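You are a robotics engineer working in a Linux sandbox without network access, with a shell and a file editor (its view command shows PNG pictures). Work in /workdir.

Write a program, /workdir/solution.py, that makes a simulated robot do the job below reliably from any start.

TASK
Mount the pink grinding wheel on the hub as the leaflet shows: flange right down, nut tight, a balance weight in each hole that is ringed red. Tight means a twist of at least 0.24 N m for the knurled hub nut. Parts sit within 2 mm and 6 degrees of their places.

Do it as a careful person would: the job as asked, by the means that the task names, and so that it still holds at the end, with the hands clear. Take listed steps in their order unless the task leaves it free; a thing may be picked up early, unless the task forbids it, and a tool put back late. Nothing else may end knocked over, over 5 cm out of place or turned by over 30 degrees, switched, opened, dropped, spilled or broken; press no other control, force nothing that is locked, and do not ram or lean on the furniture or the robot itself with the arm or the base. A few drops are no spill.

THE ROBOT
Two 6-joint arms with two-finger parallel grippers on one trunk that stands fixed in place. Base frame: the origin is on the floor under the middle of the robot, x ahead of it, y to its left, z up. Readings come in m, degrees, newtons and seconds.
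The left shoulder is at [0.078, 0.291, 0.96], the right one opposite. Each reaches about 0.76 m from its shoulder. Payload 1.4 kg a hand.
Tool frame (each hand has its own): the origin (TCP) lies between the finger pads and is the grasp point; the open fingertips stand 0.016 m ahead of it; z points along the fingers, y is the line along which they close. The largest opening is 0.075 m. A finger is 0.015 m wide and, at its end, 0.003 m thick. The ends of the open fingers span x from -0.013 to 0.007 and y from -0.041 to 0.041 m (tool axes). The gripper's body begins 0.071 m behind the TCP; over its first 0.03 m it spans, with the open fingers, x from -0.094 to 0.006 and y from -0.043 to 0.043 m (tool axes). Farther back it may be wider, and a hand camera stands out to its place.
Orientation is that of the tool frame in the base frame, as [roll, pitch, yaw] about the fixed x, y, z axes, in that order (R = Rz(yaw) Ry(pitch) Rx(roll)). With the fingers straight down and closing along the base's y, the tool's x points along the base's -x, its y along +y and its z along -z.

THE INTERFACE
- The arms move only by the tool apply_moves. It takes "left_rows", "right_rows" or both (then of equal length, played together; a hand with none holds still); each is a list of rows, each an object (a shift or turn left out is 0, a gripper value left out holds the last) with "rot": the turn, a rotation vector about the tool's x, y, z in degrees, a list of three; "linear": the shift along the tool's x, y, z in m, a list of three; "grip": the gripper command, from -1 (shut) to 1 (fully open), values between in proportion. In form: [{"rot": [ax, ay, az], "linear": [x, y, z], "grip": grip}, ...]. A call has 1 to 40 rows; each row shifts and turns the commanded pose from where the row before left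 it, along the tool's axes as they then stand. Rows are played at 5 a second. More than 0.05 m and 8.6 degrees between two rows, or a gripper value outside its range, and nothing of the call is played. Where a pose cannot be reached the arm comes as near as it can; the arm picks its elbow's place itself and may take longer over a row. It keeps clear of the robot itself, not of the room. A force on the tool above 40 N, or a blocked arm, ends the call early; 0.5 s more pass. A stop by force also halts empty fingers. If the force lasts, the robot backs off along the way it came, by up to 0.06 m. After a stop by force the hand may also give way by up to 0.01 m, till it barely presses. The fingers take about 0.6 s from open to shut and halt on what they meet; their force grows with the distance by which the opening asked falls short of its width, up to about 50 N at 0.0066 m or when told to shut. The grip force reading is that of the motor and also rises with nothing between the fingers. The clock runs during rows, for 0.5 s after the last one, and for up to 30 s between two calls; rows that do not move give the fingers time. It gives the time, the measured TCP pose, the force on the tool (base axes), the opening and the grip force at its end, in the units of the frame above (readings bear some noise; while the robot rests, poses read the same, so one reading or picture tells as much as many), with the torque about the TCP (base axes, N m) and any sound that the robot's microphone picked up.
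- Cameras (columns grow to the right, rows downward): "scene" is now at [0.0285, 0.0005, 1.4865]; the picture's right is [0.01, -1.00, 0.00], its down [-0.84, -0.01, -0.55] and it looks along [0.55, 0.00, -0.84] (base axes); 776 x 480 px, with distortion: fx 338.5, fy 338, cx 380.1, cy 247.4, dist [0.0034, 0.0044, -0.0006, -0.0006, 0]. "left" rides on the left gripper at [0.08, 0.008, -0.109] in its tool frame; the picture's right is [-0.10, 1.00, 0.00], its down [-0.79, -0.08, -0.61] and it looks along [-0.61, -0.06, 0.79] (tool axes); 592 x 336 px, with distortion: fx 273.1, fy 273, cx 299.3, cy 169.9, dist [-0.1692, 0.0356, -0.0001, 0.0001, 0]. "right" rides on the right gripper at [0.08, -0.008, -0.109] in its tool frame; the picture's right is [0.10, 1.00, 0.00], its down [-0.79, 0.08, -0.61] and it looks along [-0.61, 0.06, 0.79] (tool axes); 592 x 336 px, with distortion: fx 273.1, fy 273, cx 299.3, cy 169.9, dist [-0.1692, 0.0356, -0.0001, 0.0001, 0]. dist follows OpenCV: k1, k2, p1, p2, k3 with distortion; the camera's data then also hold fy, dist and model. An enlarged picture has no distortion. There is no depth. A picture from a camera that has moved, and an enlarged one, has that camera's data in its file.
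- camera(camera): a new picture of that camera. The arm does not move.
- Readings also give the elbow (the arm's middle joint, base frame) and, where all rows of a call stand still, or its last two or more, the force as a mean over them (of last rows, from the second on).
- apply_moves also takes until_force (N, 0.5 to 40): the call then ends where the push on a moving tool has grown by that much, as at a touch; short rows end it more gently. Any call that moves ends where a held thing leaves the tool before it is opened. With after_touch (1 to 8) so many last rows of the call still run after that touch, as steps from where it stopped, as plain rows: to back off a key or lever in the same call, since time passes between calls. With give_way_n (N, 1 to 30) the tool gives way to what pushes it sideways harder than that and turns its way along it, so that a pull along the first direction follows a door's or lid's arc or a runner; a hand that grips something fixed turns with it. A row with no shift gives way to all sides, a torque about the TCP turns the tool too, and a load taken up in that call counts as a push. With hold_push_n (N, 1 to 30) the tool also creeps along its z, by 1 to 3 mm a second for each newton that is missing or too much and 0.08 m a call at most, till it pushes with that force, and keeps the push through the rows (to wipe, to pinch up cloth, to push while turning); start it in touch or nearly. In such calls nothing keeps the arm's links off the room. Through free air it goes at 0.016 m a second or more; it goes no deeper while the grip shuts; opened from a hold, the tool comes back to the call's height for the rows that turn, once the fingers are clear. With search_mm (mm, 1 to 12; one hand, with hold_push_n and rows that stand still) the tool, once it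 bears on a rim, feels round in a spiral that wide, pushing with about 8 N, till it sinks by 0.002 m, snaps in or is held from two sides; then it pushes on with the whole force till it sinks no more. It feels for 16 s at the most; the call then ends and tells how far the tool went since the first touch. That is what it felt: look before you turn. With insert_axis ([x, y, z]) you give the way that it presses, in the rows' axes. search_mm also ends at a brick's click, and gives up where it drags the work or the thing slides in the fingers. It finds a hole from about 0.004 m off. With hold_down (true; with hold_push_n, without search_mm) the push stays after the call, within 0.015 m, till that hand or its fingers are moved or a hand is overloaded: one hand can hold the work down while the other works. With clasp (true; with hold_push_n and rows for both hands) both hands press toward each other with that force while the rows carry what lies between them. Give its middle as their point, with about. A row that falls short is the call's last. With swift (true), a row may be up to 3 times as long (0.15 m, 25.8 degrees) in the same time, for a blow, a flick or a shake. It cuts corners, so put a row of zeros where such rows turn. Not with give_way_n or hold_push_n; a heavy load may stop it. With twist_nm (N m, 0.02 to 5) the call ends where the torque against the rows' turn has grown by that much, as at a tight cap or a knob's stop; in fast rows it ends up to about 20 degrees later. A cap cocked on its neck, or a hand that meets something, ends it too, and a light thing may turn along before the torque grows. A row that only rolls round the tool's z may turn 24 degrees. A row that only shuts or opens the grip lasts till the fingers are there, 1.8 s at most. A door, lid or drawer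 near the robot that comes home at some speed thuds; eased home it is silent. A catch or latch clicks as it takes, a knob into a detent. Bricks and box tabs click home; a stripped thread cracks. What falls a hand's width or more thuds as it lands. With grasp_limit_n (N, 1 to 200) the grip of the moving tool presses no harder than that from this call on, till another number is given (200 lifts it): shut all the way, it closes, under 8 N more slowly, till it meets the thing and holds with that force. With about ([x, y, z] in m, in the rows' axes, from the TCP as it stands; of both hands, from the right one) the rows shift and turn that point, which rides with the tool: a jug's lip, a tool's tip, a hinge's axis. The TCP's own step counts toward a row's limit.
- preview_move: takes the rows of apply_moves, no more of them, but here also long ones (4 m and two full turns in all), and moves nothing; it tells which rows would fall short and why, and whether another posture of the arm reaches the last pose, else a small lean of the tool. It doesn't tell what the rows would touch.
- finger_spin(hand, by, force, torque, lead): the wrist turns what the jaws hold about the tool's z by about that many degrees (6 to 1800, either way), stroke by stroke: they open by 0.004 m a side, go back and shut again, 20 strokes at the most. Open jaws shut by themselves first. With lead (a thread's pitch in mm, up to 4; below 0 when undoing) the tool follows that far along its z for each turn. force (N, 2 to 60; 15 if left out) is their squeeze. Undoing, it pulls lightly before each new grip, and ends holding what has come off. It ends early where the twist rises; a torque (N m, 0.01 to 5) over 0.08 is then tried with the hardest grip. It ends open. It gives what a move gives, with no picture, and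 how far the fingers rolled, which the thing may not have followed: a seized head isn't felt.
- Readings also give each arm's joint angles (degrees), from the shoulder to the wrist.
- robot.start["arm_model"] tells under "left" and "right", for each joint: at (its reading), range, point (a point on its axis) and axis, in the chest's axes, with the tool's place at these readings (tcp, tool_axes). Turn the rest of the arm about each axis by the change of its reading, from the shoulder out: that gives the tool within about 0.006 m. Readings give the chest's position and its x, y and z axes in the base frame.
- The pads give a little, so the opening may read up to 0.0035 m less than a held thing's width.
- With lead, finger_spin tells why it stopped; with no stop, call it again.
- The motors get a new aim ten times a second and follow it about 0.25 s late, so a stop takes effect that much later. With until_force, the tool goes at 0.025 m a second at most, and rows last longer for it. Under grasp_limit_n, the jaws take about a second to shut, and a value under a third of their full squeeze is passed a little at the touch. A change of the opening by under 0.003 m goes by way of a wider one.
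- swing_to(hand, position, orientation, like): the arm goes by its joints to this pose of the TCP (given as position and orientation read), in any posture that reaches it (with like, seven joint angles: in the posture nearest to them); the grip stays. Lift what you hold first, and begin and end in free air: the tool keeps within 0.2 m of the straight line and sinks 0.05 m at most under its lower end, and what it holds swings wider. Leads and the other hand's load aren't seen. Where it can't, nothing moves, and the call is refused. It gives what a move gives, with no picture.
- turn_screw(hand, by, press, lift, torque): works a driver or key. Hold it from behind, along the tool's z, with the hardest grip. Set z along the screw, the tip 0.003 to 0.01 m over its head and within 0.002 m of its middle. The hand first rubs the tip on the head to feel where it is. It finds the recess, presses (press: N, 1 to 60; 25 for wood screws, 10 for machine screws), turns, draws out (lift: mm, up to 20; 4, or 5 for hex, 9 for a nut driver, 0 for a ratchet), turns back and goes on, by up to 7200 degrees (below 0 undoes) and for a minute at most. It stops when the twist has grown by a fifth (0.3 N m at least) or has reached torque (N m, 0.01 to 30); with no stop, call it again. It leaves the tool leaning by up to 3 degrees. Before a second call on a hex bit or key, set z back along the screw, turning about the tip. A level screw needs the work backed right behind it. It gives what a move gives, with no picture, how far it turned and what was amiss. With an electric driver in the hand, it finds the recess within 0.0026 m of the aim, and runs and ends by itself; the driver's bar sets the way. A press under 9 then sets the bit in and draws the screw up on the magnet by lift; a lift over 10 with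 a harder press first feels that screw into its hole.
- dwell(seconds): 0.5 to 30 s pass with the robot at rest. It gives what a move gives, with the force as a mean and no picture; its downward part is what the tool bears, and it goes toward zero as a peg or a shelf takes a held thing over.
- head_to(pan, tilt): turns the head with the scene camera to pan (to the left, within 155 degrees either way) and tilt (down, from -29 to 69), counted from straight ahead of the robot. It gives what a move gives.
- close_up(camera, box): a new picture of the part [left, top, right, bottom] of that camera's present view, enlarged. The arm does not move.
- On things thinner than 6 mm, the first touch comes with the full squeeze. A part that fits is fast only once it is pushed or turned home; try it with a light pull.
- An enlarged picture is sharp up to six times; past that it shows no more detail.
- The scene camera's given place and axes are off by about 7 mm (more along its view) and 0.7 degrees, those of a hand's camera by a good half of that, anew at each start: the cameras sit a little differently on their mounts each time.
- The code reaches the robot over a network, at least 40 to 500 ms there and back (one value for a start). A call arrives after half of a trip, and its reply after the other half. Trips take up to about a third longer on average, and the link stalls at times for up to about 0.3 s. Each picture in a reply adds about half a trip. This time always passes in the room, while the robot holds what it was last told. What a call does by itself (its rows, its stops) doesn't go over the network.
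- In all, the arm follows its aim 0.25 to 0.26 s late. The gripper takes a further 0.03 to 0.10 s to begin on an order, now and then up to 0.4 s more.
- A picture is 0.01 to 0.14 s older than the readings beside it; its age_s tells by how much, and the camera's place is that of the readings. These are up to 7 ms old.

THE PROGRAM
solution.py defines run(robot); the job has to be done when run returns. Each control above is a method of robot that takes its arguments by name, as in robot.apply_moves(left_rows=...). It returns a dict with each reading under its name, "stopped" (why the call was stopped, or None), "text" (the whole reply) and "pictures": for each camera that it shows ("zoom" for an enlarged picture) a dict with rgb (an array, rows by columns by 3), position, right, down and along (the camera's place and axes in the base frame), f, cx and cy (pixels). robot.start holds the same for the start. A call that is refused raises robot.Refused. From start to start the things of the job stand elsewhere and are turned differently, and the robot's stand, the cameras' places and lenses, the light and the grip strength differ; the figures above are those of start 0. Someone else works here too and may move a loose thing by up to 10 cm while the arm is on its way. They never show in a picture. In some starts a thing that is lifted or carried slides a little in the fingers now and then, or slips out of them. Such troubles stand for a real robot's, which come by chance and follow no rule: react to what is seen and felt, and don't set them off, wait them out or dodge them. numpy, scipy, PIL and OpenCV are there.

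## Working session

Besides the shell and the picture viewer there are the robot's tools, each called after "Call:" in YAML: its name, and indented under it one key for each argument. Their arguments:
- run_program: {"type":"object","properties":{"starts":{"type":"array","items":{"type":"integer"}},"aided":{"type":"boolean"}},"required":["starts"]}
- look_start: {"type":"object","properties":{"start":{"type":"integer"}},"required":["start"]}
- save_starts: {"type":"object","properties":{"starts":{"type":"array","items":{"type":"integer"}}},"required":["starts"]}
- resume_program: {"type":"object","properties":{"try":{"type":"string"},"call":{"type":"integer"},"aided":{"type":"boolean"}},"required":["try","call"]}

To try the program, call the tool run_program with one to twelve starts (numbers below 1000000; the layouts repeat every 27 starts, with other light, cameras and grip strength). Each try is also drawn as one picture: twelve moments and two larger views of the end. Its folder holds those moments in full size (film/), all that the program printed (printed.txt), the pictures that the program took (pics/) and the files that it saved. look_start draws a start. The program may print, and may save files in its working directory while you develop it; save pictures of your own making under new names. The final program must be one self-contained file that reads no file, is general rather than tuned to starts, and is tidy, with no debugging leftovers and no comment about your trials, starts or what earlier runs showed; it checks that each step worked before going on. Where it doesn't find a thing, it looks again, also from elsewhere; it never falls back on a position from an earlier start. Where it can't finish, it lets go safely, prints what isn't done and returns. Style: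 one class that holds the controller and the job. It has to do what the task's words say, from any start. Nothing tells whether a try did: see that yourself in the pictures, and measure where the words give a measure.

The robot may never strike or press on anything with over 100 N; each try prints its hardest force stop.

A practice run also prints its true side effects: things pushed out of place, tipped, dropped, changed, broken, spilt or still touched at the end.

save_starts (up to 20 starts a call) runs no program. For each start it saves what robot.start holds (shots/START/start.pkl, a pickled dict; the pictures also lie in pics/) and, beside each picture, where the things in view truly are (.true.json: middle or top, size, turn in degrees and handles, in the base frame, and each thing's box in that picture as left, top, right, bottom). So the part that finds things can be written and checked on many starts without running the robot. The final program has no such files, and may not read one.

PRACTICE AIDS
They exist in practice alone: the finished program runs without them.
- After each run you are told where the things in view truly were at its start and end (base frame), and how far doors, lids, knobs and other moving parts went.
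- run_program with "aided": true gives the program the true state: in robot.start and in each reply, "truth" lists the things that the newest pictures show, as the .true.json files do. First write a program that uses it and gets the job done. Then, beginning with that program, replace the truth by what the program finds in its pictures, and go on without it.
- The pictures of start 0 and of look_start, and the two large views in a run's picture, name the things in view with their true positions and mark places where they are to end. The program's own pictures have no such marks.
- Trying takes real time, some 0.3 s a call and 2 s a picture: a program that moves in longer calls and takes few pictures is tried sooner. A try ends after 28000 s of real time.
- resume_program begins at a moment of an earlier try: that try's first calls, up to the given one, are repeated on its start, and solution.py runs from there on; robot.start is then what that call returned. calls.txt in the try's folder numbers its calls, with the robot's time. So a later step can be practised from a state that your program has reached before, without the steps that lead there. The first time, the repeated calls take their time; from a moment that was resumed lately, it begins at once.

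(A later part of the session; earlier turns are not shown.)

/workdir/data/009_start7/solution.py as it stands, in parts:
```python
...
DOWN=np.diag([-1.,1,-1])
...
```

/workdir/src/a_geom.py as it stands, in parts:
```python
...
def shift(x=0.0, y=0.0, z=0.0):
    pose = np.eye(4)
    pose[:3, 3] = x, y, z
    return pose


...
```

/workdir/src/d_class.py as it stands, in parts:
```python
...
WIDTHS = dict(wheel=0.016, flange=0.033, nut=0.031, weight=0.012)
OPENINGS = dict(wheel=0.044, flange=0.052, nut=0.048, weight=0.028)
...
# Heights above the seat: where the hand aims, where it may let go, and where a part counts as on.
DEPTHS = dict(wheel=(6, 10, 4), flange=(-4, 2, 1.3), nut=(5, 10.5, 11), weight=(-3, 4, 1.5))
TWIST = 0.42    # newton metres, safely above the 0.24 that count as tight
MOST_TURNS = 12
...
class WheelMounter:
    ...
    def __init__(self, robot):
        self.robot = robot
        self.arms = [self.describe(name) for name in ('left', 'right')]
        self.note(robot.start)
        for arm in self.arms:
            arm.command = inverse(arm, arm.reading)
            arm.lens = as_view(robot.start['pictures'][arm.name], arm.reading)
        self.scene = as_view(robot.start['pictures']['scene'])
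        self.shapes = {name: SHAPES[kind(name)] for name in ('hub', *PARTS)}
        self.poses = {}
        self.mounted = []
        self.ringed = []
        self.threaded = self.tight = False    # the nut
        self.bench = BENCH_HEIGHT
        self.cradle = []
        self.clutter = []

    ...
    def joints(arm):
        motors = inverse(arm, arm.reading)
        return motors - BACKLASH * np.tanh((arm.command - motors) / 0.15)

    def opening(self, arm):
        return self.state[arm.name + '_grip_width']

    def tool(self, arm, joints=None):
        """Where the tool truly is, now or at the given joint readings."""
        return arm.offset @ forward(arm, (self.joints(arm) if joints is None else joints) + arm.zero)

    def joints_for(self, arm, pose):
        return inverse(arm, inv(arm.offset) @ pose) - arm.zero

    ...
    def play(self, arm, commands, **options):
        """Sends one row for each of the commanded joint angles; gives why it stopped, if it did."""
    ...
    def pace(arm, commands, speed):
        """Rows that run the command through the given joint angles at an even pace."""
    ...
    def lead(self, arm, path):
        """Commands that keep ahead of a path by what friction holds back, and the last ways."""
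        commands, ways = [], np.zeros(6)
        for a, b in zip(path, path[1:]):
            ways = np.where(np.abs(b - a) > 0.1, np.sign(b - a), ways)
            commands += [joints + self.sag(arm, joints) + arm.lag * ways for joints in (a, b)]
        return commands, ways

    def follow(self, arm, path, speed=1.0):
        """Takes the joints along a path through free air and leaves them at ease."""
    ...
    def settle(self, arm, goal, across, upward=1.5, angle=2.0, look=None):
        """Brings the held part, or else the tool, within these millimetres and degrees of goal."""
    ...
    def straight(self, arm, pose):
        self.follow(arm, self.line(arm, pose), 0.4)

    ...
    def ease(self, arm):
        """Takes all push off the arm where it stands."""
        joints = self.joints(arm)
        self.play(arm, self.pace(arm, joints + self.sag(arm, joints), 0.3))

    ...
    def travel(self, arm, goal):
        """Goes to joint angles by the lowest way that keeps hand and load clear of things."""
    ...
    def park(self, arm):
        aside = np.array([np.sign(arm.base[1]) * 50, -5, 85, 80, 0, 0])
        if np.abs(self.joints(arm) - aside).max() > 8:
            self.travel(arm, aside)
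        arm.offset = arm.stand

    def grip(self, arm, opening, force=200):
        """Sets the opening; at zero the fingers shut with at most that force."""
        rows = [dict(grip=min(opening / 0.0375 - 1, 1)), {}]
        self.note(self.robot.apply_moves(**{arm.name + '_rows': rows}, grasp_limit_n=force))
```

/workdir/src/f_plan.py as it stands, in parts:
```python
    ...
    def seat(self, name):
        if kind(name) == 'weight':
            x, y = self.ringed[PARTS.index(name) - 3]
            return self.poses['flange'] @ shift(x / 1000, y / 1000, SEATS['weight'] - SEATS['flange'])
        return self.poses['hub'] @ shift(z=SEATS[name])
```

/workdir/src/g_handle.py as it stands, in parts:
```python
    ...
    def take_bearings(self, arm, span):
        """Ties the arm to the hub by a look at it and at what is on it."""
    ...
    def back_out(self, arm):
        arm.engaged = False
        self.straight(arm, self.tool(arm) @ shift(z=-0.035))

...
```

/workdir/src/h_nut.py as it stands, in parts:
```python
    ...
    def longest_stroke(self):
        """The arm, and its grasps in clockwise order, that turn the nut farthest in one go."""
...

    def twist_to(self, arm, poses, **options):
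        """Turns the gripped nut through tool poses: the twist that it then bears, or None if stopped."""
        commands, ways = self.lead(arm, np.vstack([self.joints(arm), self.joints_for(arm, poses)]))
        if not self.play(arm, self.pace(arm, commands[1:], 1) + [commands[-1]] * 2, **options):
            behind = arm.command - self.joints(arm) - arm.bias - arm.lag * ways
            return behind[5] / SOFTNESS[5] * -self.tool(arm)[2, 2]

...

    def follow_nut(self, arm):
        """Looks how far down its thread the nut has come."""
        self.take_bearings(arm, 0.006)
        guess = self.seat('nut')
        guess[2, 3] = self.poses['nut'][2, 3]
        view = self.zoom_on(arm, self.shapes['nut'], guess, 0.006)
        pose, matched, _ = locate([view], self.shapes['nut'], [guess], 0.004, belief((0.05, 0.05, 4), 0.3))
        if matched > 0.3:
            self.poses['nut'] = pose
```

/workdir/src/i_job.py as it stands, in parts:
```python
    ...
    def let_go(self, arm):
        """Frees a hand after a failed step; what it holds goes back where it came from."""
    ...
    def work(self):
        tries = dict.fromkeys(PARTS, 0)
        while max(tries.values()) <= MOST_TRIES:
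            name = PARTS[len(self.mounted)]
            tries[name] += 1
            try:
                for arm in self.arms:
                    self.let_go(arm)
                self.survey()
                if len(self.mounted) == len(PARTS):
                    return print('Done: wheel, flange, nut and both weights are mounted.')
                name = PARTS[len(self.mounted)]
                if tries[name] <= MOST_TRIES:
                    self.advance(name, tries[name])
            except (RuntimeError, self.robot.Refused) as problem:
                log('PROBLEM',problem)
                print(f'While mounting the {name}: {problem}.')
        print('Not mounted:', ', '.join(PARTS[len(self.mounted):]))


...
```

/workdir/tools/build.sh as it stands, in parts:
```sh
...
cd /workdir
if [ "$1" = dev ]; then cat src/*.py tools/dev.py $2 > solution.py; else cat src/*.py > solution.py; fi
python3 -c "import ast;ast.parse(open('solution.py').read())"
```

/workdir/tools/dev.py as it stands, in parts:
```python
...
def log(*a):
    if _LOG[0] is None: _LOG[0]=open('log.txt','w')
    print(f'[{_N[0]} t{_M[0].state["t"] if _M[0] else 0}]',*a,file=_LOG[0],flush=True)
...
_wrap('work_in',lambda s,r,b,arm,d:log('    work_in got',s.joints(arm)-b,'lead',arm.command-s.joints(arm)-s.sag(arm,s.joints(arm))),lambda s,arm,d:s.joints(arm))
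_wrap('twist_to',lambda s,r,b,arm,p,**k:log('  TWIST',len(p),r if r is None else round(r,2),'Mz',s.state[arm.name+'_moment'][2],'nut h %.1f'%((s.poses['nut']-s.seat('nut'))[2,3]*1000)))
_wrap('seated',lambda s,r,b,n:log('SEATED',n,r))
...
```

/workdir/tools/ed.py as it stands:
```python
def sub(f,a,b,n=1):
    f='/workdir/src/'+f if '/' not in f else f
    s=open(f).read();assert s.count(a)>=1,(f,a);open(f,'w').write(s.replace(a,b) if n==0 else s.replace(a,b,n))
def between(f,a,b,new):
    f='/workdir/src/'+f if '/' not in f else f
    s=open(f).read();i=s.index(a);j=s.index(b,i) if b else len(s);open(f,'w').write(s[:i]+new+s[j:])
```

```bash
cd /workdir; mkdir -p backup; cp -r src backup/src_035; for s in 18 16; do echo == $s; grep -E "INSPECT|PLAN|PROBLEM|REDS|TEXT|TWIST|PICK|PLACE|SCREW|RELEASE|settle|dip|work_in" runs/035_start$s/log.txt | sed 's/  */ /g' | cut -c1-130; done
```

```text
== 18
[8 t8.4] INSPECT wheel q 0.24 aside 0.2 height -23.9 tilt 15.1 yaw -0.5
[31 t42.7] PLAN wheel 3.5 left lean 90 [-9. 42. 69. 56. 13. 46.] [-56. 65. 105. -74. -70. 78.] [496.43 59.93 817.06]
[31 t42.7] PICK ['left', 'wheel', 0.02]
[37 t54.9] settle 1 calls, left [-0. -0.3 -1.8 -0.1 0.5 0.4]
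[40 t59.9] settle 2 calls, left [-0.1 -0.7 -0.5 0.7 -0.1 -0.3]
[42 t63.9] PLACE ['left']
[51 t76.7] settle 5 calls, left [-1.6 -1.6 -0.6 -0.1 -0.9 1.4]
[52 t79.8] dip 0.012 got [-0.04 1.36 0.05 0.31 0.05 -0.3 ] lead [-0.01 1.96 -0.01 -0.53 0.19 0.3 ]
[71 t90.4] settle 17 calls, left [-0.1 -0.2 -0.8 -0.1 -0.7 1.5]
[72 t93.5] dip 0.012 got [-0.05 1.07 0.03 -0.22 -0.01 -0.02] lead [-0.15 2.24 0.01 0.23 0.11 -0.07]
[75 t100.6] work_in got [ 0.08 2.69 -2.42 -1.11 -0.72 0.95] lead [-0.16 -0.43 -0.38 0.27 -0.97 -0.46]
[77 t100.6] RELEASE ['left']
[86 t115.0] INSPECT wheel q 0.74 aside -0.1 height 0.5 tilt 1.1 yaw -0.0
[90 t115.0] PLAN flange 1.7 right lean 35 [ 15. 62. 64. 24. -13. -23.] [38. 50. 69. 29. -0. -3.] [496.54 59.81 819.14]
[90 t115.0] PICK ['right', 'flange', 0.015]
[96 t127.4] settle 1 calls, left [-2.1 -0.9 -1.6 0. 0.6 0.2]
[100 t131.8] settle 3 calls, left [-0.2 0.1 -0.6 -0.6 -0.2 0.3]
[103 t138.5] PLACE ['right']
[127 t161.4] settle 20 calls, left [-0.7 -0.5 0.1 1. -0.3 0. ]
[128 t165.0] dip 0.012 got [-0.05 1.29 -0.32 0.13 0.09 0.04] lead [-0.03 1.88 0.44 -0.43 -0.07 0.01]
[141 t171.4] settle 11 calls, left [-0.3 -0.2 -0.9 1.9 -1.3 0.1]
[142 t174.8] dip 0.012 got [ 0.09 1.22 -0.13 -0.1 0.08 0.03] lead [-0.07 1.95 0.12 -0.04 -0.04 0.06]
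[145 t181.9] work_in got [-0.21 -2.18 8.25 -8.46 -0.37 -0.03] lead [-0.09 -0.52 2.25 -2.34 -0.54 0.06]
[147 t181.9] RELEASE ['right']
[156 t195.5] INSPECT flange q 0.73 aside 0.1 height 0.8 tilt 0.8 yaw 0.5
[157 t195.5] REDS [ 0. -0.02 -0.02 0.59 -0.01 0. 0.48 0. ]
[160 t195.5] PLAN nut 1.5 left lean 20 [-42. 45. 92. 22. 7. 13.] [-31. 49. 62. 52. -12. -40.] [496.6 59.54 841.14]
[160 t195.5] PICK ['left', 'nut', 0.015]
[168 t209.9] settle 3 calls, left [-0.9 0.2 0. 0.4 0. -0.2]
[172 t214.2] settle 3 calls, left [-0. -0.1 0.9 0.7 -0. -0.4]
[174 t218.3] PLACE ['left']
[186 t231.5] settle 8 calls, left [-0.2 0.1 -0.6 -1.5 -1.1 -0.4]
[187 t234.9] dip 0.012 got [ 0.02 1.39 0.07 -0.27 0.06 -0.11] lead [ 0.15 2.14 -0.11 0.11 -0.05 0.12]
[190 t242.2] work_in got [-0.01 -2.9 5.65 -5.03 -0.05 0.71] lead [ 0.24 -0.34 1.79 -1.79 0.75 -0.13]
[192 t242.2] RELEASE ['left']
[201 t254.7] INSPECT flange q 0.65 aside 0.0 height 0.9 tilt 0.7 yaw 0.4
[202 t254.7] INSPECT nut q 0.83 aside -0.2 height 10.0 tilt 0.7 yaw 0.1
[204 t254.7] SCREW []
[225 t275.8] settle 17 calls, left [ 1.3 -0.5 1.4 -0.8 -0.5 -0.1]
[227 t285.9] TWIST 20 0.02 Mz 0.11 nut h 9.0
[253 t308.7] settle 23 calls, left [ 0.1 0.2 -1.8 0.4 -0.2 0.2]
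[255 t318.9] TWIST 20 0.11 Mz 0.11 nut h 8.3
[260 t327.4] settle 2 calls, left [-1. -0.4 1.1 -0.2 0.1 -0.1]
[262 t337.6] TWIST 20 0.06 Mz 0.11 nut h 7.7
[267 t346.2] settle 2 calls, left [-1.8 0.3 -0.6 0.4 0.2 -0.1]
[269 t355.1] TWIST 20 0.12 Mz 0.05 nut h 7.7
[274 t363.6] settle 2 calls, left [ 1.2 -0.7 0.9 -0.2 0. -0.1]
[276 t374.5] TWIST 20 0.09 Mz 0.11 nut h 6.4
[281 t383.3] settle 2 calls, left [-0.2 0.2 0.6 -0.1 0. -0. ]
[283 t394.1] TWIST 20 0.01 Mz 0.08 nut h 5.8
[288 t402.5] settle 2 calls, left [-0.2 1.3 0.2 -0.1 -0.1 -0.2]
[290 t412.6] TWIST 20 0.14 Mz 0.08 nut h 5.1
[295 t421.0] settle 2 calls, left [ 0.1 -0.2 0. 0. 0.2 0.2]
[297 t431.3] TWIST 20 0.09 Mz 0.13 nut h 4.5
[302 t439.7] settle 2 calls, left [ 0.8 -0.3 -0.6 0.2 -0.2 0.2]
[304 t449.9] TWIST 20 0.08 Mz 0.11 nut h 3.9
[309 t458.4] settle 2 calls, left [-0.8 0.7 1.2 -0. 0.2 -0.1]
[311 t468.7] TWIST 20 0.09 Mz 0.11 nut h 3.3
[316 t476.9] settle 2 calls, left [ 0.9 -1. 0.6 -0.2 0. 0. ]
[318 t487.6] TWIST 20 0.08 Mz 0.08 nut h 2.6
[323 t496.2] settle 2 calls, left [-1. 0.2 0.9 0. -0.1 -0.1]
[325 t506.8] TWIST 20 0.04 Mz 0.13 nut h 2.0
[330 t515.3] settle 2 calls, left [-0.5 0.3 -0.8 0. 0.1 0.2]
[332 t525.0] TWIST 20 0.06 Mz 0.11 nut h 1.4
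[337 t533.6] settle 2 calls, left [ 0.3 -0.2 -0.7 0. 0. -0.1]
[339 t545.8] TWIST 20 0.13 Mz 0.06 nut h 0.8
[350 t558.1] settle 8 calls, left [-0.7 0.9 -1.9 0.2 -0.2 0. ]
[352 t559.9] TEXT apply_moves ['stopped in row 8 (left hand): the torque grew by the amount asked; the commanded pose is now the m
[353 t563.9] TWIST 20 None Mz -0.08 nut h 0.2
[361 t570.9] settle 5 calls, left [ 1.1 -1.6 0.9 -0.2 -0.4 0. ]
[363 t575.6] TWIST 1 0.34 Mz 0.45 nut h -0.0
[364 t577.4] TWIST 1 0.53 Mz 0.65 nut h -0.0
[374 t589.1] INSPECT flange q 0.70 aside 0.1 height 0.8 tilt 0.7 yaw 0.5
[375 t589.1] INSPECT nut q 0.86 aside -0.0 height 0.8 tilt 0.7 yaw 0.3
[377 t589.1] PLAN first weight 2.0 left lean 25 [-45. 56. 70. 29. 13. 24.] [-23. 47. 67. 53. 23. 61.] [496.09 90.27 822.52]
[377 t589.1] PICK ['left', 'first weight', 0.015]
[389 t608.1] settle 7 calls, left [ 2.1 -2. 4.6 -1.2 -0.5 0.2]
[397 t615.4] settle 7 calls, left [-0. -0.1 -1.5 0.5 -0.4 0.1]
[400 t621.3] PLACE ['left']
[427 t644.3] settle 23 calls, left [-0.3 0. -1.1 0.5 -3. -0.4]
[428 t647.5] dip 0.012 got [-0.04 0.99 -0.04 -0.06 0.02 -0.03] lead [ 0.06 2.36 -0.03 0.14 0.09 0.04]
[431 t654.7] work_in got [-0.2 -3.65 7.67 -7.36 -0.3 -0.59] lead [-0.44 -0.4 0.72 -0.36 -1.33 0.42]
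[433 t654.7] RELEASE ['left']
[442 t667.5] INSPECT flange q 0.71 aside 0.1 height 0.8 tilt 0.8 yaw 0.6
[443 t667.5] INSPECT first weight q 0.71 aside -0.0 height 1.1 tilt 0.7 yaw -0.1
[444 t667.5] PLAN second weight 9.1 right lean 45 [ 11. 23. 149. -33. -14. -18.] [ 30. 47. 78. 17. -22. -26.] [518.45 38.55 821.81
[444 t667.5] PICK ['right', 'second weight', 0.015]
[450 t678.5] settle 1 calls, left [ 2.5 -0.4 1.3 0. -0.1 0.3]
[458 t686.2] settle 7 calls, left [ 0.1 -0.6 -0.9 -0.3 1.1 -1.2]
[460 t690.3] PLACE ['right']
[499 t721.1] settle 35 calls, left [-0.2 -0.3 0.2 0.5 -1.1 0.6]
[500 t724.2] dip 0.012 got [ 0.08 0.66 -0.1 -0.06 -0.02 -0.01] lead [-0.05 1.87 0.08 0.03 -0.18 -0.06]
[503 t731.4] work_in got [-0.08 -0.27 2.68 -3.84 -0.56 -0.32] lead [-0.04 -0.54 0.62 0.04 0.25 -0.3 ]
[505 t731.4] RELEASE ['right']
[514 t744.3] INSPECT flange q 0.67 aside 0.1 height 0.8 tilt 0.8 yaw 0.5
[515 t744.3] INSPECT second weight q 0.80 aside 0.0 height 1.0 tilt 0.7 yaw -0.0
== 16
[8 t9.8] INSPECT wheel q 0.19 aside -0.0 height -24.3 tilt 13.5 yaw -0.5
[32 t47.3] PLAN wheel 2.2 left lean 90 [-13. 26. 96. 54. 6. 42.] [-55. 66. 104. -69. -69. 82.] [504.04 46.3 817.88]
[32 t47.3] PICK ['left', 'wheel', 0.02]
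[38 t59.4] settle 1 calls, left [ 1. -1.1 1.7 0.1 -0.5 0.6]
[40 t63.2] settle 1 calls, left [ 0.2 0.7 -0.1 0.1 -0.5 0.3]
[42 t67.1] PLACE ['left']
[51 t79.1] settle 5 calls, left [ 1.3 -0.5 1.5 -0.4 0. -0. ]
[52 t82.4] dip 0.012 got [-0.04 1.4 -0.03 -0.21 -0.06 0.21] lead [ 0.08 1.99 0.05 0.5 0.17 -0.29]
[59 t86.0] settle 5 calls, left [-0. -0.4 2.4 -0.7 -0. -0.4]
[60 t89.3] dip 0.012 got [-0.06 1.3 -0.02 0.11 0.54 0.05] lead [ 0.06 2.06 0.06 -0.06 -0.4 0.07]
[62 t89.3] RELEASE ['left']
[71 t104.6] INSPECT wheel q 0.79 aside 0.2 height 0.4 tilt 0.4 yaw 0.1
[78 t104.6] PLAN flange 1.8 right lean 30 [ 10. 57. 70. 38. -25. -52.] [41. 58. 51. 47. 16. 32.] [504.06 46.39 819.96]
[78 t104.6] PICK ['right', 'flange', 0.015]
[86 t120.5] settle 3 calls, left [ 1.5 1.2 3.2 -0.1 -0.8 0.6]
[94 t129.2] settle 7 calls, left [-0.3 -0. 0.2 -1.3 -0.5 -0.4]
[96 t133.7] PLACE ['right']
[126 t161.5] settle 26 calls, left [-0.1 -0.3 2. 0.7 1.5 -0.1]
[127 t165.1] dip 0.012 got [-0.1 0.22 1.18 -0.32 -0.02 -0.01] lead [-0.1 2.83 -0.7 0.92 -0.02 -0.04]
[189 t209.7] settle 60 calls, left [ 0.7 -0.1 1.1 -0.8 2.4 0.4]
[190 t212.7] dip 0.012 got [ 0.1 0.36 0.53 -0.62 0.04 -0.16] lead [-0.17 2.82 -0.54 0.96 -0.13 0.04]
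[193 t220.1] work_in got [-0.13 2.71 -1.41 -0.17 0.03 -0.13] lead [-0.24 0.96 -1.36 1.49 -1.18 0.12]
[195 t220.1] RELEASE ['right']
[204 t234.4] INSPECT flange q 0.71 aside 0.1 height 1.2 tilt 0.9 yaw -0.6
[205 t234.4] REDS [-0. -0.04 -0.04 0.36 -0.01 -0. 0.32 -0. ]
[209 t234.4] PLAN nut 2.8 left lean 20 [-41. 45. 94. 23. 5. 11.] [-29. 50. 61. 51. 2. 1.] [503.96 46.52 841.96]
[209 t234.4] PICK ['left', 'nut', 0.015]
[215 t248.2] settle 1 calls, left [ 0.9 0.8 -1.7 0.1 -0.3 0. ]
[221 t254.7] settle 5 calls, left [-0.2 0.1 1.1 0.3 -0.5 -0.2]
[223 t258.8] PLACE ['left']
[247 t280.4] settle 20 calls, left [-0.1 -0. 0.2 -1.4 -1.4 -0.4]
[248 t284.1] dip 0.012 got [-0.04 1.67 -0.39 0.02 -0.05 -0.03] lead [ 0.1 1.84 0.31 0.07 0.03 -0.04]
[250 t284.1] RELEASE ['left']
[259 t297.3] INSPECT flange q 0.66 aside 0.1 height 1.2 tilt 0.6 yaw -0.6
[260 t297.3] INSPECT nut q 0.72 aside 0.2 height 10.2 tilt 0.7 yaw 0.5
[262 t297.3] SCREW []
[268 t308.9] settle 2 calls, left [-1.2 -0.3 1.7 -0.3 0.1 -0.3]
[270 t318.5] TWIST 18 0.15 Mz 0.08 nut h 8.8
[278 t329.4] settle 5 calls, left [ 0.1 -0.6 -1.3 0.9 -0.5 -0.2]
[280 t333.0] TWIST 1 0.17 Mz 0.14 nut h 8.3
[281 t334.5] TWIST 1 0.07 Mz 0.09 nut h 8.3
[282 t336.1] TWIST 1 0.07 Mz 0.12 nut h 8.3
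[283 t337.8] TWIST 1 0.06 Mz 0.12 nut h 8.3
[284 t339.5] TWIST 1 0.1 Mz 0.14 nut h 8.3
[285 t341.2] TWIST 1 0.1 Mz 0.13 nut h 8.3
[286 t342.8] TWIST 1 0.1 Mz 0.11 nut h 8.3
[287 t344.5] TWIST 1 0.09 Mz 0.11 nut h 8.3
[288 t346.2] TWIST 1 0.05 Mz 0.11 nut h 8.3
[289 t347.8] TWIST 1 0.07 Mz 0.14 nut h 8.3
[290 t349.5] TWIST 1 0.06 Mz 0.12 nut h 8.3
[291 t351.2] TWIST 1 0.12 Mz 0.14 nut h 8.3
[292 t352.6] TWIST 1 0.15 Mz 0.15 nut h 8.3
[293 t354.1] TWIST 1 0.15 Mz 0.13 nut h 8.3
[294 t355.6] TWIST 1 0.22 Mz 0.12 nut h 8.3
[295 t357.1] TWIST 1 0.16 Mz 0.09 nut h 8.3
[296 t358.5] TWIST 1 0.11 Mz 0.1 nut h 8.3
[297 t360.0] TWIST 1 0.22 Mz 0.12 nut h 8.3
[302 t368.2] settle 2 calls, left [-1.2 -0.5 -0.1 0.1 0.1 -0.1]
[304 t372.3] TWIST 1 0.04 Mz 0.11 nut h 7.7
[305 t373.8] TWIST 1 0.06 Mz 0.11 nut h 7.7
[306 t375.4] TWIST 1 0.08 Mz 0.12 nut h 7.7
[307 t377.1] TWIST 1 0.04 Mz 0.12 nut h 7.7
[308 t378.8] TWIST 1 0.04 Mz 0.16 nut h 7.7
[309 t380.4] TWIST 1 0.07 Mz 0.12 nut h 7.7
[310 t382.1] TWIST 1 0.0 Mz 0.11 nut h 7.7
[311 t383.8] TWIST 1 0.04 Mz 0.11 nut h 7.7
[312 t385.4] TWIST 1 0.08 Mz 0.11 nut h 7.7
[313 t387.1] TWIST 1 0.08 Mz 0.13 nut h 7.7
[314 t388.8] TWIST 1 0.05 Mz 0.12 nut h 7.7
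[315 t390.5] TWIST 1 0.04 Mz 0.15 nut h 7.7
[316 t391.9] TWIST 1 0.14 Mz 0.11 nut h 7.7
[317 t393.4] TWIST 1 0.16 Mz 0.11 nut h 7.7
[318 t394.9] TWIST 1 0.08 Mz 0.09 nut h 7.7
[319 t396.3] TWIST 1 0.16 Mz 0.14 nut h 7.7
[320 t397.8] TWIST 1 0.14 Mz 0.1 nut h 7.7
[321 t399.3] TWIST 1 0.17 Mz 0.09 nut h 7.7
[326 t407.5] settle 2 calls, left [ 0.5 -0.6 0.3 -0.1 -0. 0.1]
[328 t411.1] TWIST 1 0.07 Mz 0.12 nut h 7.1
[329 t412.9] TWIST 1 0.11 Mz 0.12 nut h 7.1
[330 t414.6] TWIST 1 0.1 Mz 0.12 nut h 7.1
[331 t416.2] TWIST 1 0.07 Mz 0.11 nut h 7.1
[332 t417.9] TWIST 1 0.03 Mz 0.1 nut h 7.1
[333 t419.6] TWIST 1 0.05 Mz 0.12 nut h 7.1
[334 t421.2] TWIST 1 0.01 Mz 0.1 nut h 7.1
[335 t422.9] TWIST 1 0.03 Mz 0.14 nut h 7.1
[336 t424.6] TWIST 1 0.06 Mz 0.13 nut h 7.1
[337 t426.2] TWIST 1 0.07 Mz 0.13 nut h 7.1
[338 t427.9] TWIST 1 0.09 Mz 0.16 nut h 7.1
[339 t429.6] TWIST 1 0.12 Mz 0.08 nut h 7.1
[340 t431.1] TWIST 1 0.13 Mz 0.13 nut h 7.1
[341 t432.5] TWIST 1 0.07 Mz 0.12 nut h 7.1
[342 t434.0] TWIST 1 0.15 Mz 0.11 nut h 7.1
[343 t435.7] TWIST 1 0.15 Mz 0.1 nut h 7.1
[344 t437.1] TWIST 1 0.16 Mz 0.1 nut h 7.1
[345 t438.6] TWIST 1 0.14 Mz 0.14 nut h 7.1
[350 t447.2] settle 2 calls, left [ 1.6 -0.1 1.3 0. -0.1 0.2]
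[352 t455.5] TWIST 18 0.15 Mz 0.13 nut h 6.6
[357 t463.7] settle 2 calls, left [ 0.6 -0.6 1.1 -0.1 -0.1 -0.3]
[359 t467.3] TWIST 1 0.03 Mz 0.06 nut h 6.0
[360 t469.0] TWIST 1 -0.03 Mz 0.09 nut h 6.0
[361 t470.6] TWIST 1 0.1 Mz 0.09 nut h 6.0
[362 t472.3] TWIST 1 0.07 Mz 0.13 nut h 6.0
[363 t474.0] TWIST 1 0.07 Mz 0.11 nut h 6.0
[364 t475.7] TWIST 1 0.1 Mz 0.1 nut h 6.0
[365 t477.3] TWIST 1 0.07 Mz 0.12 nut h 6.0
[366 t479.0] TWIST 1 0.1 Mz 0.13 nut h 6.0
[367 t480.7] TWIST 1 0.06 Mz 0.12 nut h 6.0
[368 t482.4] TWIST 1 0.07 Mz 0.15 nut h 6.0
[369 t484.0] TWIST 1 0.11 Mz 0.11 nut h 6.0
[370 t485.7] TWIST 1 0.13 Mz 0.12 nut h 6.0
[371 t487.4] TWIST 1 0.06 Mz 0.09 nut h 6.0
[372 t488.8] TWIST 1 0.1 Mz 0.07 nut h 6.0
[373 t490.3] TWIST 1 0.13 Mz 0.15 nut h 6.0
[374 t491.8] TWIST 1 0.16 Mz 0.12 nut h 6.0
[375 t493.2] TWIST 1 0.21 Mz 0.12 nut h 6.0
[376 t494.7] TWIST 1 0.16 Mz 0.08 nut h 6.0
[381 t503.9] settle 2 calls, left [ 0.4 0.5 0.8 0.2 0.1 -0.1]
[383 t507.5] TWIST 1 0.05 Mz 0.12 nut h 5.5
[384 t509.2] TWIST 1 0.07 Mz 0.09 nut h 5.5
[385 t510.8] TWIST 1 0.15 Mz 0.11 nut h 5.5
[386 t512.5] TWIST 1 0.1 Mz 0.15 nut h 5.5
[387 t514.2] TWIST 1 0.11 Mz 0.12 nut h 5.5
[388 t515.8] TWIST 1 0.06 Mz 0.14 nut h 5.5
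[389 t517.5] TWIST 1 0.12 Mz 0.12 nut h 5.5
[390 t519.2] TWIST 1 0.15 Mz 0.15 nut h 5.5
[391 t520.8] TWIST 1 0.11 Mz 0.12 nut h 5.5
[392 t522.5] TWIST 1 0.08 Mz 0.09 nut h 5.5
[393 t524.2] TWIST 1 0.13 Mz 0.16 nut h 5.5
[394 t525.8] TWIST 1 0.11 Mz 0.13 nut h 5.5
[395 t527.3] TWIST 1 0.13 Mz 0.15 nut h 5.5
[396 t528.8] TWIST 1 0.1 Mz 0.12 nut h 5.5
[397 t530.2] TWIST 1 0.1 Mz 0.08 nut h 5.5
[398 t531.7] TWIST 1 0.11 Mz 0.07 nut h 5.5
[399 t533.2] TWIST 1 0.21 Mz 0.14 nut h 5.5
[400 t534.7] TWIST 1 0.21 Mz 0.1 nut h 5.5
[405 t542.9] settle 2 calls, left [-0.2 0.7 0.6 0. -0.1 0.2]
[407 t546.6] TWIST 1 0.08 Mz 0.09 nut h 4.8
[408 t548.2] TWIST 1 0.02 Mz 0.13 nut h 4.8
[409 t549.9] TWIST 1 0.01 Mz 0.1 nut h 4.8
[410 t551.6] TWIST 1 0.05 Mz 0.11 nut h 4.8
[411 t553.2] TWIST 1 0.07 Mz 0.09 nut h 4.8
[412 t554.9] TWIST 1 0.07 Mz 0.15 nut h 4.8
[413 t556.6] TWIST 1 0.01 Mz 0.1 nut h 4.8
[414 t558.3] TWIST 1 0.06 Mz 0.14 nut h 4.8
[415 t559.9] TWIST 1 0.1 Mz 0.17 nut h 4.8
[416 t561.6] TWIST 1 0.09 Mz 0.08 nut h 4.8
[417 t563.3] TWIST 1 0.1 Mz 0.12 nut h 4.8
[418 t564.9] TWIST 1 0.18 Mz 0.12 nut h 4.8
[419 t566.4] TWIST 1 0.12 Mz 0.11 nut h 4.8
[420 t567.9] TWIST 1 0.1 Mz 0.15 nut h 4.8
[421 t569.3] TWIST 1 0.13 Mz 0.09 nut h 4.8
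[422 t570.8] TWIST 1 0.15 Mz 0.1 nut h 4.8
[423 t572.3] TWIST 1 0.18 Mz 0.14 nut h 4.8
[424 t573.8] TWIST 1 0.21 Mz 0.1 nut h 4.8
[429 t582.8] settle 2 calls, left [ 0.9 0.1 0.6 -0.2 -0. -0.1]
[431 t587.2] TWIST 1 0.06 Mz 0.13 nut h 4.3
[432 t588.8] TWIST 1 0.11 Mz 0.1 nut h 4.3
[433 t590.5] TWIST 1 0.12 Mz 0.11 nut h 4.3
[434 t592.2] TWIST 1 0.08 Mz 0.15 nut h 4.3
[435 t593.9] TWIST 1 0.1 Mz 0.12 nut h 4.3
[436 t595.5] TWIST 1 0.07 Mz 0.12 nut h 4.3
[437 t597.2] TWIST 1 0.13 Mz 0.14 nut h 4.3
[438 t598.9] TWIST 1 0.09 Mz 0.15 nut h 4.3
[439 t600.5] TWIST 1 0.07 Mz 0.14 nut h 4.3
[440 t602.2] TWIST 1 0.1 Mz 0.12 nut h 4.3
[441 t603.9] TWIST 1 0.1 Mz 0.15 nut h 4.3
[442 t605.6] TWIST 1 0.05 Mz 0.08 nut h 4.3
[443 t607.1] TWIST 1 0.04 Mz 0.13 nut h 4.3
[444 t608.5] TWIST 1 0.08 Mz 0.12 nut h 4.3
[445 t610.0] TWIST 1 0.04 Mz 0.09 nut h 4.3
[446 t611.5] TWIST 1 0.11 Mz 0.08 nut h 4.3
[447 t612.9] TWIST 1 0.16 Mz 0.12 nut h 4.3
[448 t614.4] TWIST 1 0.16 Mz 0.08 nut h 4.3
[453 t623.5] settle 2 calls, left [-0.9 0.5 0.3 0.1 -0. 0.1]
[455 t627.6] TWIST 1 0.03 Mz 0.17 nut h 3.7
[456 t629.1] TWIST 1 0.02 Mz 0.1 nut h 3.7
[457 t630.8] TWIST 1 0.04 Mz 0.12 nut h 3.7
[458 t632.5] TWIST 1 0.04 Mz 0.13 nut h 3.7
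[459 t634.1] TWIST 1 0.07 Mz 0.11 nut h 3.7
[460 t635.8] TWIST 1 0.11 Mz 0.12 nut h 3.7
[461 t637.5] TWIST 1 0.08 Mz 0.14 nut h 3.7
[462 t639.1] TWIST 1 0.08 Mz 0.14 nut h 3.7
[463 t640.8] TWIST 1 0.08 Mz 0.12 nut h 3.7
[464 t642.5] TWIST 1 0.05 Mz 0.15 nut h 3.7
[465 t644.1] TWIST 1 0.14 Mz 0.13 nut h 3.7
[466 t645.8] TWIST 1 0.14 Mz 0.11 nut h 3.7
[467 t647.3] TWIST 1 0.14 Mz 0.12 nut h 3.7
[468 t648.8] TWIST 1 0.13 Mz 0.1 nut h 3.7
[469 t650.2] TWIST 1 0.12 Mz 0.12 nut h 3.7
[470 t651.7] TWIST 1 0.14 Mz 0.12 nut h 3.7
[471 t653.2] TWIST 1 0.15 Mz 0.09 nut h 3.7
[472 t654.7] TWIST 1 0.23 Mz 0.1 nut h 3.7
[477 t663.8] settle 2 calls, left [ 0.8 -1.2 0.7 -0.1 0. 0.1]
[479 t667.4] TWIST 1 0.02 Mz 0.11 nut h 3.2
[480 t669.1] TWIST 1 0.09 Mz 0.12 nut h 3.2
[481 t670.7] TWIST 1 0.1 Mz 0.11 nut h 3.2
[482 t672.4] TWIST 1 0.08 Mz 0.13 nut h 3.2
[483 t674.1] TWIST 1 0.1 Mz 0.13 nut h 3.2
[484 t675.7] TWIST 1 0.1 Mz 0.14 nut h 3.2
[485 t677.4] TWIST 1 0.07 Mz 0.15 nut h 3.2
[486 t679.1] TWIST 1 0.06 Mz 0.11 nut h 3.2
[487 t680.8] TWIST 1 0.08 Mz 0.15 nut h 3.2
[488 t682.4] TWIST 1 0.05 Mz 0.1 nut h 3.2
[489 t684.1] TWIST 1 0.08 Mz 0.1 nut h 3.2
[490 t685.8] TWIST 1 0.09 Mz 0.13 nut h 3.2
[491 t687.2] TWIST 1 0.11 Mz 0.14 nut h 3.2
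[492 t688.7] TWIST 1 0.15 Mz 0.1 nut h 3.2
[493 t690.1] TWIST 1 0.12 Mz 0.12 nut h 3.2
[494 t691.6] TWIST 1 0.21 Mz 0.11 nut h 3.2
[495 t693.1] TWIST 1 0.14 Mz 0.13 nut h 3.2
[496 t694.6] TWIST 1 0.15 Mz 0.09 nut h 3.2
[501 t703.8] settle 2 calls, left [-1.2 1.1 -0.5 0.1 0.2 0. ]
[503 t707.4] TWIST 1 -0.01 Mz 0.08 nut h 2.7
[504 t709.1] TWIST 1 0.11 Mz 0.12 nut h 2.7
[505 t710.8] TWIST 1 0.06 Mz 0.12 nut h 2.7
[506 t712.4] TWIST 1 0.03 Mz 0.12 nut h 2.7
[507 t714.1] TWIST 1 0.07 Mz 0.09 nut h 2.7
[508 t715.8] TWIST 1 0.09 Mz 0.11 nut h 2.7
[509 t717.4] TWIST 1 0.1 Mz 0.13 nut h 2.7
[510 t719.1] TWIST 1 0.08 Mz 0.16 nut h 2.7
[511 t720.8] TWIST 1 0.08 Mz 0.16 nut h 2.7
[512 t722.5] TWIST 1 0.08 Mz 0.11 nut h 2.7
[513 t724.1] TWIST 1 0.1 Mz 0.12 nut h 2.7
[514 t725.8] TWIST 1 0.13 Mz 0.11 nut h 2.7
[515 t727.3] TWIST 1 0.16 Mz 0.09 nut h 2.7
[516 t728.8] TWIST 1 0.12 Mz 0.13 nut h 2.7
[517 t730.2] TWIST 1 0.12 Mz 0.12 nut h 2.7
[518 t731.7] TWIST 1 0.11 Mz 0.14 nut h 2.7
[519 t733.2] TWIST 1 0.06 Mz 0.11 nut h 2.7
[520 t734.6] TWIST 1 0.11 Mz 0.09 nut h 2.7
[525 t743.1] settle 2 calls, left [ 0.3 -0.7 -0.8 -0.1 -0.1 0. ]
[527 t751.8] TWIST 18 0.13 Mz 0.1 nut h 2.1
[532 t759.8] settle 2 calls, left [-0.3 -0.1 -0.2 0.2 -0. 0.1]
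[534 t770.5] TWIST 18 0.14 Mz 0.09 nut h 1.5
[539 t778.9] settle 2 calls, left [ 0.3 -0.4 0.5 -0.1 0. -0.1]
[541 t788.4] TWIST 18 0.06 Mz 0.12 nut h 1.0
[546 t796.5] settle 2 calls, left [ 0.9 -0.4 -0.1 0.1 0.1 -0. ]
[548 t807.2] TWIST 18 0.11 Mz 0.11 nut h 0.3
[553 t815.3] settle 2 calls, left [-0.5 0.1 -0.5 -0.1 0.1 -0. ]
[555 t817.5] TEXT apply_moves ['stopped in row 4 (left hand): the torque grew by the amount asked; the commanded pose is now the m
[556 t820.1] TWIST 18 None Mz 0.05 nut h -0.1
[561 t825.2] settle 2 calls, left [-1.8 -1.8 -1.8 0. -0.1 0.1]
[563 t830.3] TWIST 1 0.11 Mz 0.24 nut h -0.2
[564 t831.8] TWIST 1 0.23 Mz 0.42 nut h -0.2
[565 t833.5] TWIST 1 0.29 Mz 0.5 nut h -0.2
[566 t835.1] TWIST 1 0.34 Mz 0.63 nut h -0.2
[567 t836.9] TWIST 1 0.28 Mz 0.48 nut h -0.2
[568 t838.6] TWIST 1 0.27 Mz 0.45 nut h -0.2
[569 t840.3] TWIST 1 0.53 Mz 0.82 nut h -0.2
[579 t852.5] INSPECT flange q 0.70 aside 0.3 height 0.9 tilt 0.6 yaw -1.0
[580 t852.5] INSPECT nut q 0.77 aside 0.1 height 0.9 tilt 0.5 yaw 0.1
[582 t852.5] PLAN first weight 2.1 left lean 25 [-52. 59. 68. 31. 1. 1.] [-22. 50. 64. 56. 23. 59.] [504.72 76.9 822.78]
[582 t852.5] PICK ['left', 'first weight', 0.015]
[590 t869.9] settle 3 calls, left [ 1.5 -0. 0.4 0.3 -0.2 0.4]
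[612 t890.9] settle 21 calls, left [-0.2 0.2 1.4 -0.3 -0. -0.1]
[615 t897.2] PLACE ['left']
[627 t910.5] settle 8 calls, left [-0.4 0.2 -2. -0.2 -0.9 -0.2]
[628 t914.0] dip 0.012 got [ 0.04 1.03 -0.18 0.15 -0. 0.1 ] lead [-0.08 2.13 0.07 -0.17 0.07 -0.02]
[631 t921.5] work_in got [ 0.2 -1.49 4.12 -4. 0.53 0.18] lead [-0.27 -0.66 1.01 -0.65 -0.7 -0.03]
[633 t921.5] RELEASE ['left']
[642 t934.4] INSPECT flange q 0.72 aside 0.3 height 0.9 tilt 0.6 yaw -0.6
[643 t934.4] INSPECT first weight q 0.75 aside 0.4 height 1.1 tilt 0.5 yaw 0.1
[644 t934.4] PLAN second weight 9.2 right lean 45 [ 10. 25. 147. -35. -4. -2.] [ 30. 45. 81. 15. -20. -20.] [525.29 24.52 823.2 ]
[644 t934.4] PICK ['right', 'second weight', 0.015]
[650 t946.2] settle 1 calls, left [ 0.9 -0. 0.5 -0.1 -0.5 -0.2]
[664 t959.8] settle 13 calls, left [ 0. -0.1 1.1 -0. 0.7 0.1]
[666 t964.1] PLACE ['right']
[687 t984.8] settle 17 calls, left [-0. 0.3 0.4 -0. -1. -1.2]
[688 t988.6] dip 0.012 got [ 0.14 1.03 0.04 -0.29 -0. 0.04] lead [-0.09 1.57 0.07 0.1 0.09 -0.01]
[690 t988.6] RELEASE ['right']
[699 t1002.4] INSPECT flange q 0.72 aside 0.3 height 0.9 tilt 0.6 yaw -0.7
[700 t1002.4] INSPECT second weight q 0.74 aside -0.0 height 0.9 tilt 0.5 yaw 0.0
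```

View /workdir/runs/035_start16/film.png

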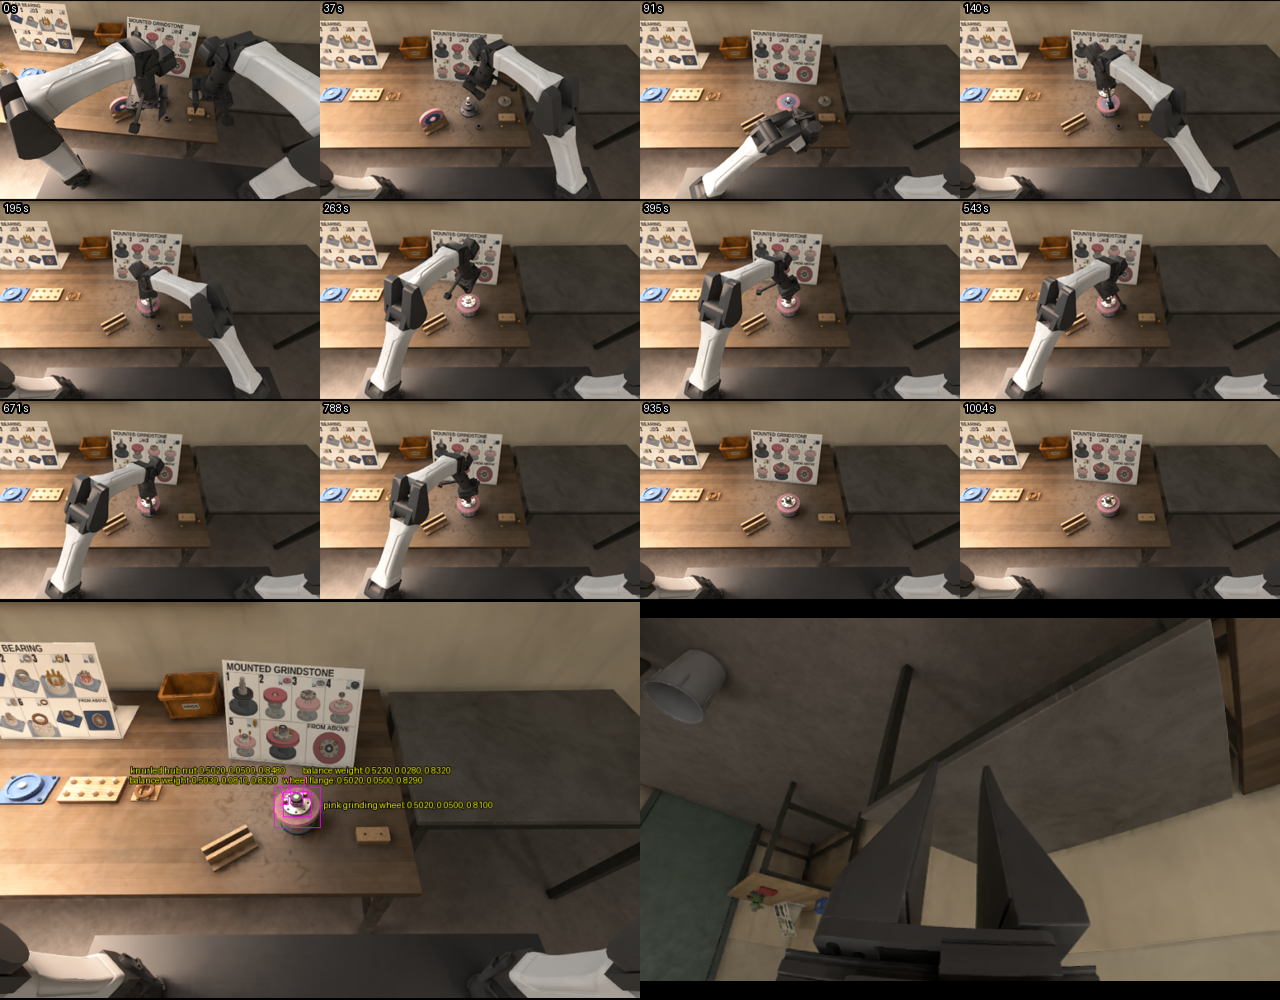

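```bash
cd /workdir; for s in 18 16; do ls -l --time-style=full-iso runs/035_start$s/fit*.jpg | awk '{print $7,$9}' | sed -n '1p;$p'; ls -l --time-style=full-iso runs/035_start$s/ | grep -v fit0 | awk '{print $5,$7,$9}'; ls runs/035_start$s/pics | wc -l; done; du -sh runs; df -h /workdir | tail -1; head -30 runs/035_start18/calls.txt | cut -c1-150
```

```text
14:54:12.260082960 runs/035_start18/fit0006_hub.jpg
15:05:06.199475902 runs/035_start18/fit0515_weight.jpg
  
11336 00:00:00.000000000 calls.txt
4096 15:05:33.479476899 film
1502574 00:00:00.000000000 film.png
57835 15:05:06.235475903 log.txt
20480 15:05:06.017323143 pics
55 15:05:06.275475905 printed.txt
73228 14:54:05.974849115 solution.py
532
14:54:12.633026128 runs/035_start16/fit0006_hub.jpg
15:09:26.549764854 runs/035_start16/fit0700_weight.jpg
  
15794 00:00:00.000000000 calls.txt
4096 15:09:48.991486238 film
1393699 00:00:00.000000000 film.png
66811 15:09:26.559485418 log.txt
20480 15:09:26.475113919 pics
55 15:09:26.575485418 printed.txt
73228 14:54:06.074808689 solution.py
532
1.5G	runs
/dev/vda        252G  3.2G   79G   4% /
1 4.2 s apply_moves
2 7.3 s apply_moves
3 8.4 s head_to
4 8.5 s camera
5 8.7 s close_up
6 8.9 s close_up
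7 9.3 s close_up
8 9.7 s close_up
9 10.1 s close_up
10 10.7 s close_up
11 11.1 s close_up
12 11.4 s close_up
13 11.8 s close_up
14 13.0 s apply_moves
15 17.7 s apply_moves
16 17.8 s close_up
17 18.0 s close_up
18 18.5 s close_up
19 21.5 s apply_moves
20 21.6 s close_up
21 21.9 s close_up
22 26.7 s apply_moves
23 27.7 s apply_moves
24 32.9 s apply_moves
25 33.0 s close_up
26 33.3 s close_up
27 33.8 s close_up
28 37.0 s apply_moves
29 37.0 s close_up
30 37.3 s close_up
```

```bash
cd /workdir; python3 - <<'E'
exec(open('tools/ed.py').read())
between('h_nut.py',"    def twist_to(","    def follow_nut(",'''    def twist_to(self, arm, poses, limit):
        """Turns the gripped nut through tool poses: the torque then read, or None if stopped."""
        commands, _ = self.lead(arm, np.vstack([self.joints(arm), self.joints_for(arm, poses)]))
        if not self.play(arm, self.pace(arm, commands[1:], 1) + [commands[-1]] * 2, twist_nm=limit):
            return self.state[arm.name + '_moment'][2]

    def stroke(self, arm, poses, enough):
        """One clockwise stroke with the nut gripped anew; as twist_to.

        Given a torque that is enough, it goes step by step and ends there.
        """
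        self.grip(arm, 0)
        if abs(self.opening(arm) - WIDTHS['nut']) > 0.003:
            raise RuntimeError('the fingers missed the nut')
        for part in poses[1:, None] if enough else [poses[1:]]:
            torque = self.twist_to(arm, part, 2 * TWIST if enough else TWIST / 2)
            if torque is None or enough and torque > enough:
                break
        self.ease(arm)
        self.grip(arm, OPENINGS['nut'])
        return torque

    def screw(self):
        """Runs the nut down its thread and tightens it."""
        arm, grips = self.longest_stroke()
        self.grip(arm, OPENINGS['nut'])
        self.travel(arm, self.joints_for(arm, self.poses['nut'] @ grips[0] @ shift(z=-0.035)))
        self.take_bearings(arm, 0.02)
        arm.engaged = True
        self.straight(arm, self.poses['nut'] @ grips[0])
        idle, enough = [0.15], None    # what the joints' friction alone makes the torque read
        for _ in range(int(MOST_TURNS * 48 / len(grips))):
            self.settle(arm, self.poses['nut'] @ grips[0], 2.5, 2, 3, lambda: self.follow_nut(arm))
            poses = self.poses['nut'] @ grips
            torque = self.stroke(arm, shift(z=-0.001) @ poses, enough)
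            if enough and torque is not None and torque > enough:
                self.follow_nut(arm)
                self.tight = (self.poses['nut'] - self.seat('nut'))[2, 3] < 0.0015
                return self.back_out(arm)
            if torque is None or torque > np.median(idle) + TWIST / 3:
                enough = np.median(idle) + TWIST
            else:
                idle, enough = idle + [torque], None
            reached = norm(poses - self.tool(arm), axis=(1, 2)).argmin()
            self.follow(arm, self.joints_for(arm, poses[reached::-1]))
        raise RuntimeError('the nut does not get tight')

''')
sub('d_class.py',"flange=(-4, 2, 1.3), nut=(5, 10.5, 11), weight=(-3, 4, 1.5))","flange=(-4, 2, 2.3), nut=(5, 10.5, 12), weight=(-3, 4, 2.5))")
sub('i_job.py',"        print('Not mounted:'","""        for arm in self.arms:
            with suppress(RuntimeError, self.robot.Refused):
                self.let_go(arm)
                self.park(arm)
        print('Not mounted:'""")
sub('tools/dev.py',"lambda s,r,b,arm,p,**k:log('  TWIST'","lambda s,r,b,arm,p,*k:log('  TWIST'")
E
cat > tools/sm.py <<'E'
# sm.py RUN : one compact line per stage for each start of a run
import sys,glob,re
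for d in sorted(glob.glob(f'/workdir/runs/{sys.argv[1]}_start*'),key=lambda d:int(d.split('start')[-1])):
    if len(sys.argv)>2 and d.split('start')[-1] not in sys.argv[2:]: continue
    out=[];cur='';tw=[]
    try: L=open(d+'/log.txt').read().split('\n')
    except OSError: continue
    for l in L:
        m=re.match(r'\[(\d+) t([\d.]+)\] +(.*)',l)
        if not m: continue
        n,t,x=m.groups();w=x.split()
        if w[0]=='PLAN':
            i=2 if 'weight' not in x else 3
            out.append(f'\n  #{n} {w[1][:2]} {w[i+1][0]}{w[i+3]} c{w[i]}:')
        elif w[0]=='SCREW': out.append(f'\n  #{n} screw:')
        elif w[0]=='TWIST': tw.append(w[2])
        elif w[0]=='settle' and not tw and int(w[1])>0: out.append('s'+w[1])
        elif w[0] in('dip','work_in','PLACE','SET_DOWN','RELEASE'): out.append({'dip':'d','work_in':'W','PLACE':'|','SET_DOWN':'|DOWN','RELEASE':'R'}[w[0]])
        elif w[0]=='INSPECT':
            if tw: out.append(f'{len(tw)}x ..'+' '.join(tw[-5:]));tw=[]
            i=w.index('q');out.append(f'<{w[1][:2]} {w[i+1][1:]} {w[i+3]} {w[i+5]}>')
        elif w[0]=='PROBLEM': out.append(f'\n  #{n} !! {x[8:]}')
        elif w[0]=='TEXT' and 'torque grew' not in x: out.append(f'(#{n} {x[18:90]})')
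    print('==',d.split('/')[-1],' '.join(out))
E
python3 tools/sm.py 035; tools/build.sh dev; rm -rf runs/00* runs/01*
```

```text
== 035_start16 <wh .19 -0.0 -24.3> 
  #32 wh l90 c2.2: s1 s1 | s5 d s5 d R <wh .79 0.2 0.4> 
  #78 fl r30 c1.8: s3 s7 | s26 d s60 d W R <fl .71 0.1 1.2> 
  #209 nu l20 c2.8: s1 s5 | s20 d R <fl .66 0.1 1.2> <nu .72 0.2 10.2> 
  #262 screw: s2 194x ..0.29 0.34 0.28 0.27 0.53 <fl .70 0.3 0.9> <nu .77 0.1 0.9> 
  #582 fi l25 c2.1: s3 s21 | s8 d W R <fl .72 0.3 0.9> <fi .75 0.4 1.1> 
  #644 se r45 c9.2: s1 s13 | s17 d R <fl .72 0.3 0.9> <se .74 -0.0 0.9>
== 035_start18 <wh .24 0.2 -23.9> 
  #31 wh l90 c3.5: s1 s2 | s5 d s17 d W R <wh .74 -0.1 0.5> 
  #90 fl r35 c1.7: s1 s3 | s20 d s11 d W R <fl .73 0.1 0.8> 
  #160 nu l20 c1.5: s3 s3 | s8 d W R <fl .65 0.0 0.9> <nu .83 -0.2 10.0> 
  #204 screw: s17 17x ..0.06 0.13 None 0.34 0.53 <fl .70 0.1 0.8> <nu .86 -0.0 0.8> 
  #377 fi l25 c2.0: s7 s7 | s23 d W R <fl .71 0.1 0.8> <fi .71 -0.0 1.1> 
  #444 se r45 c9.1: s1 s7 | s35 d W R <fl .67 0.1 0.8> <se .80 0.0 1.0>
```

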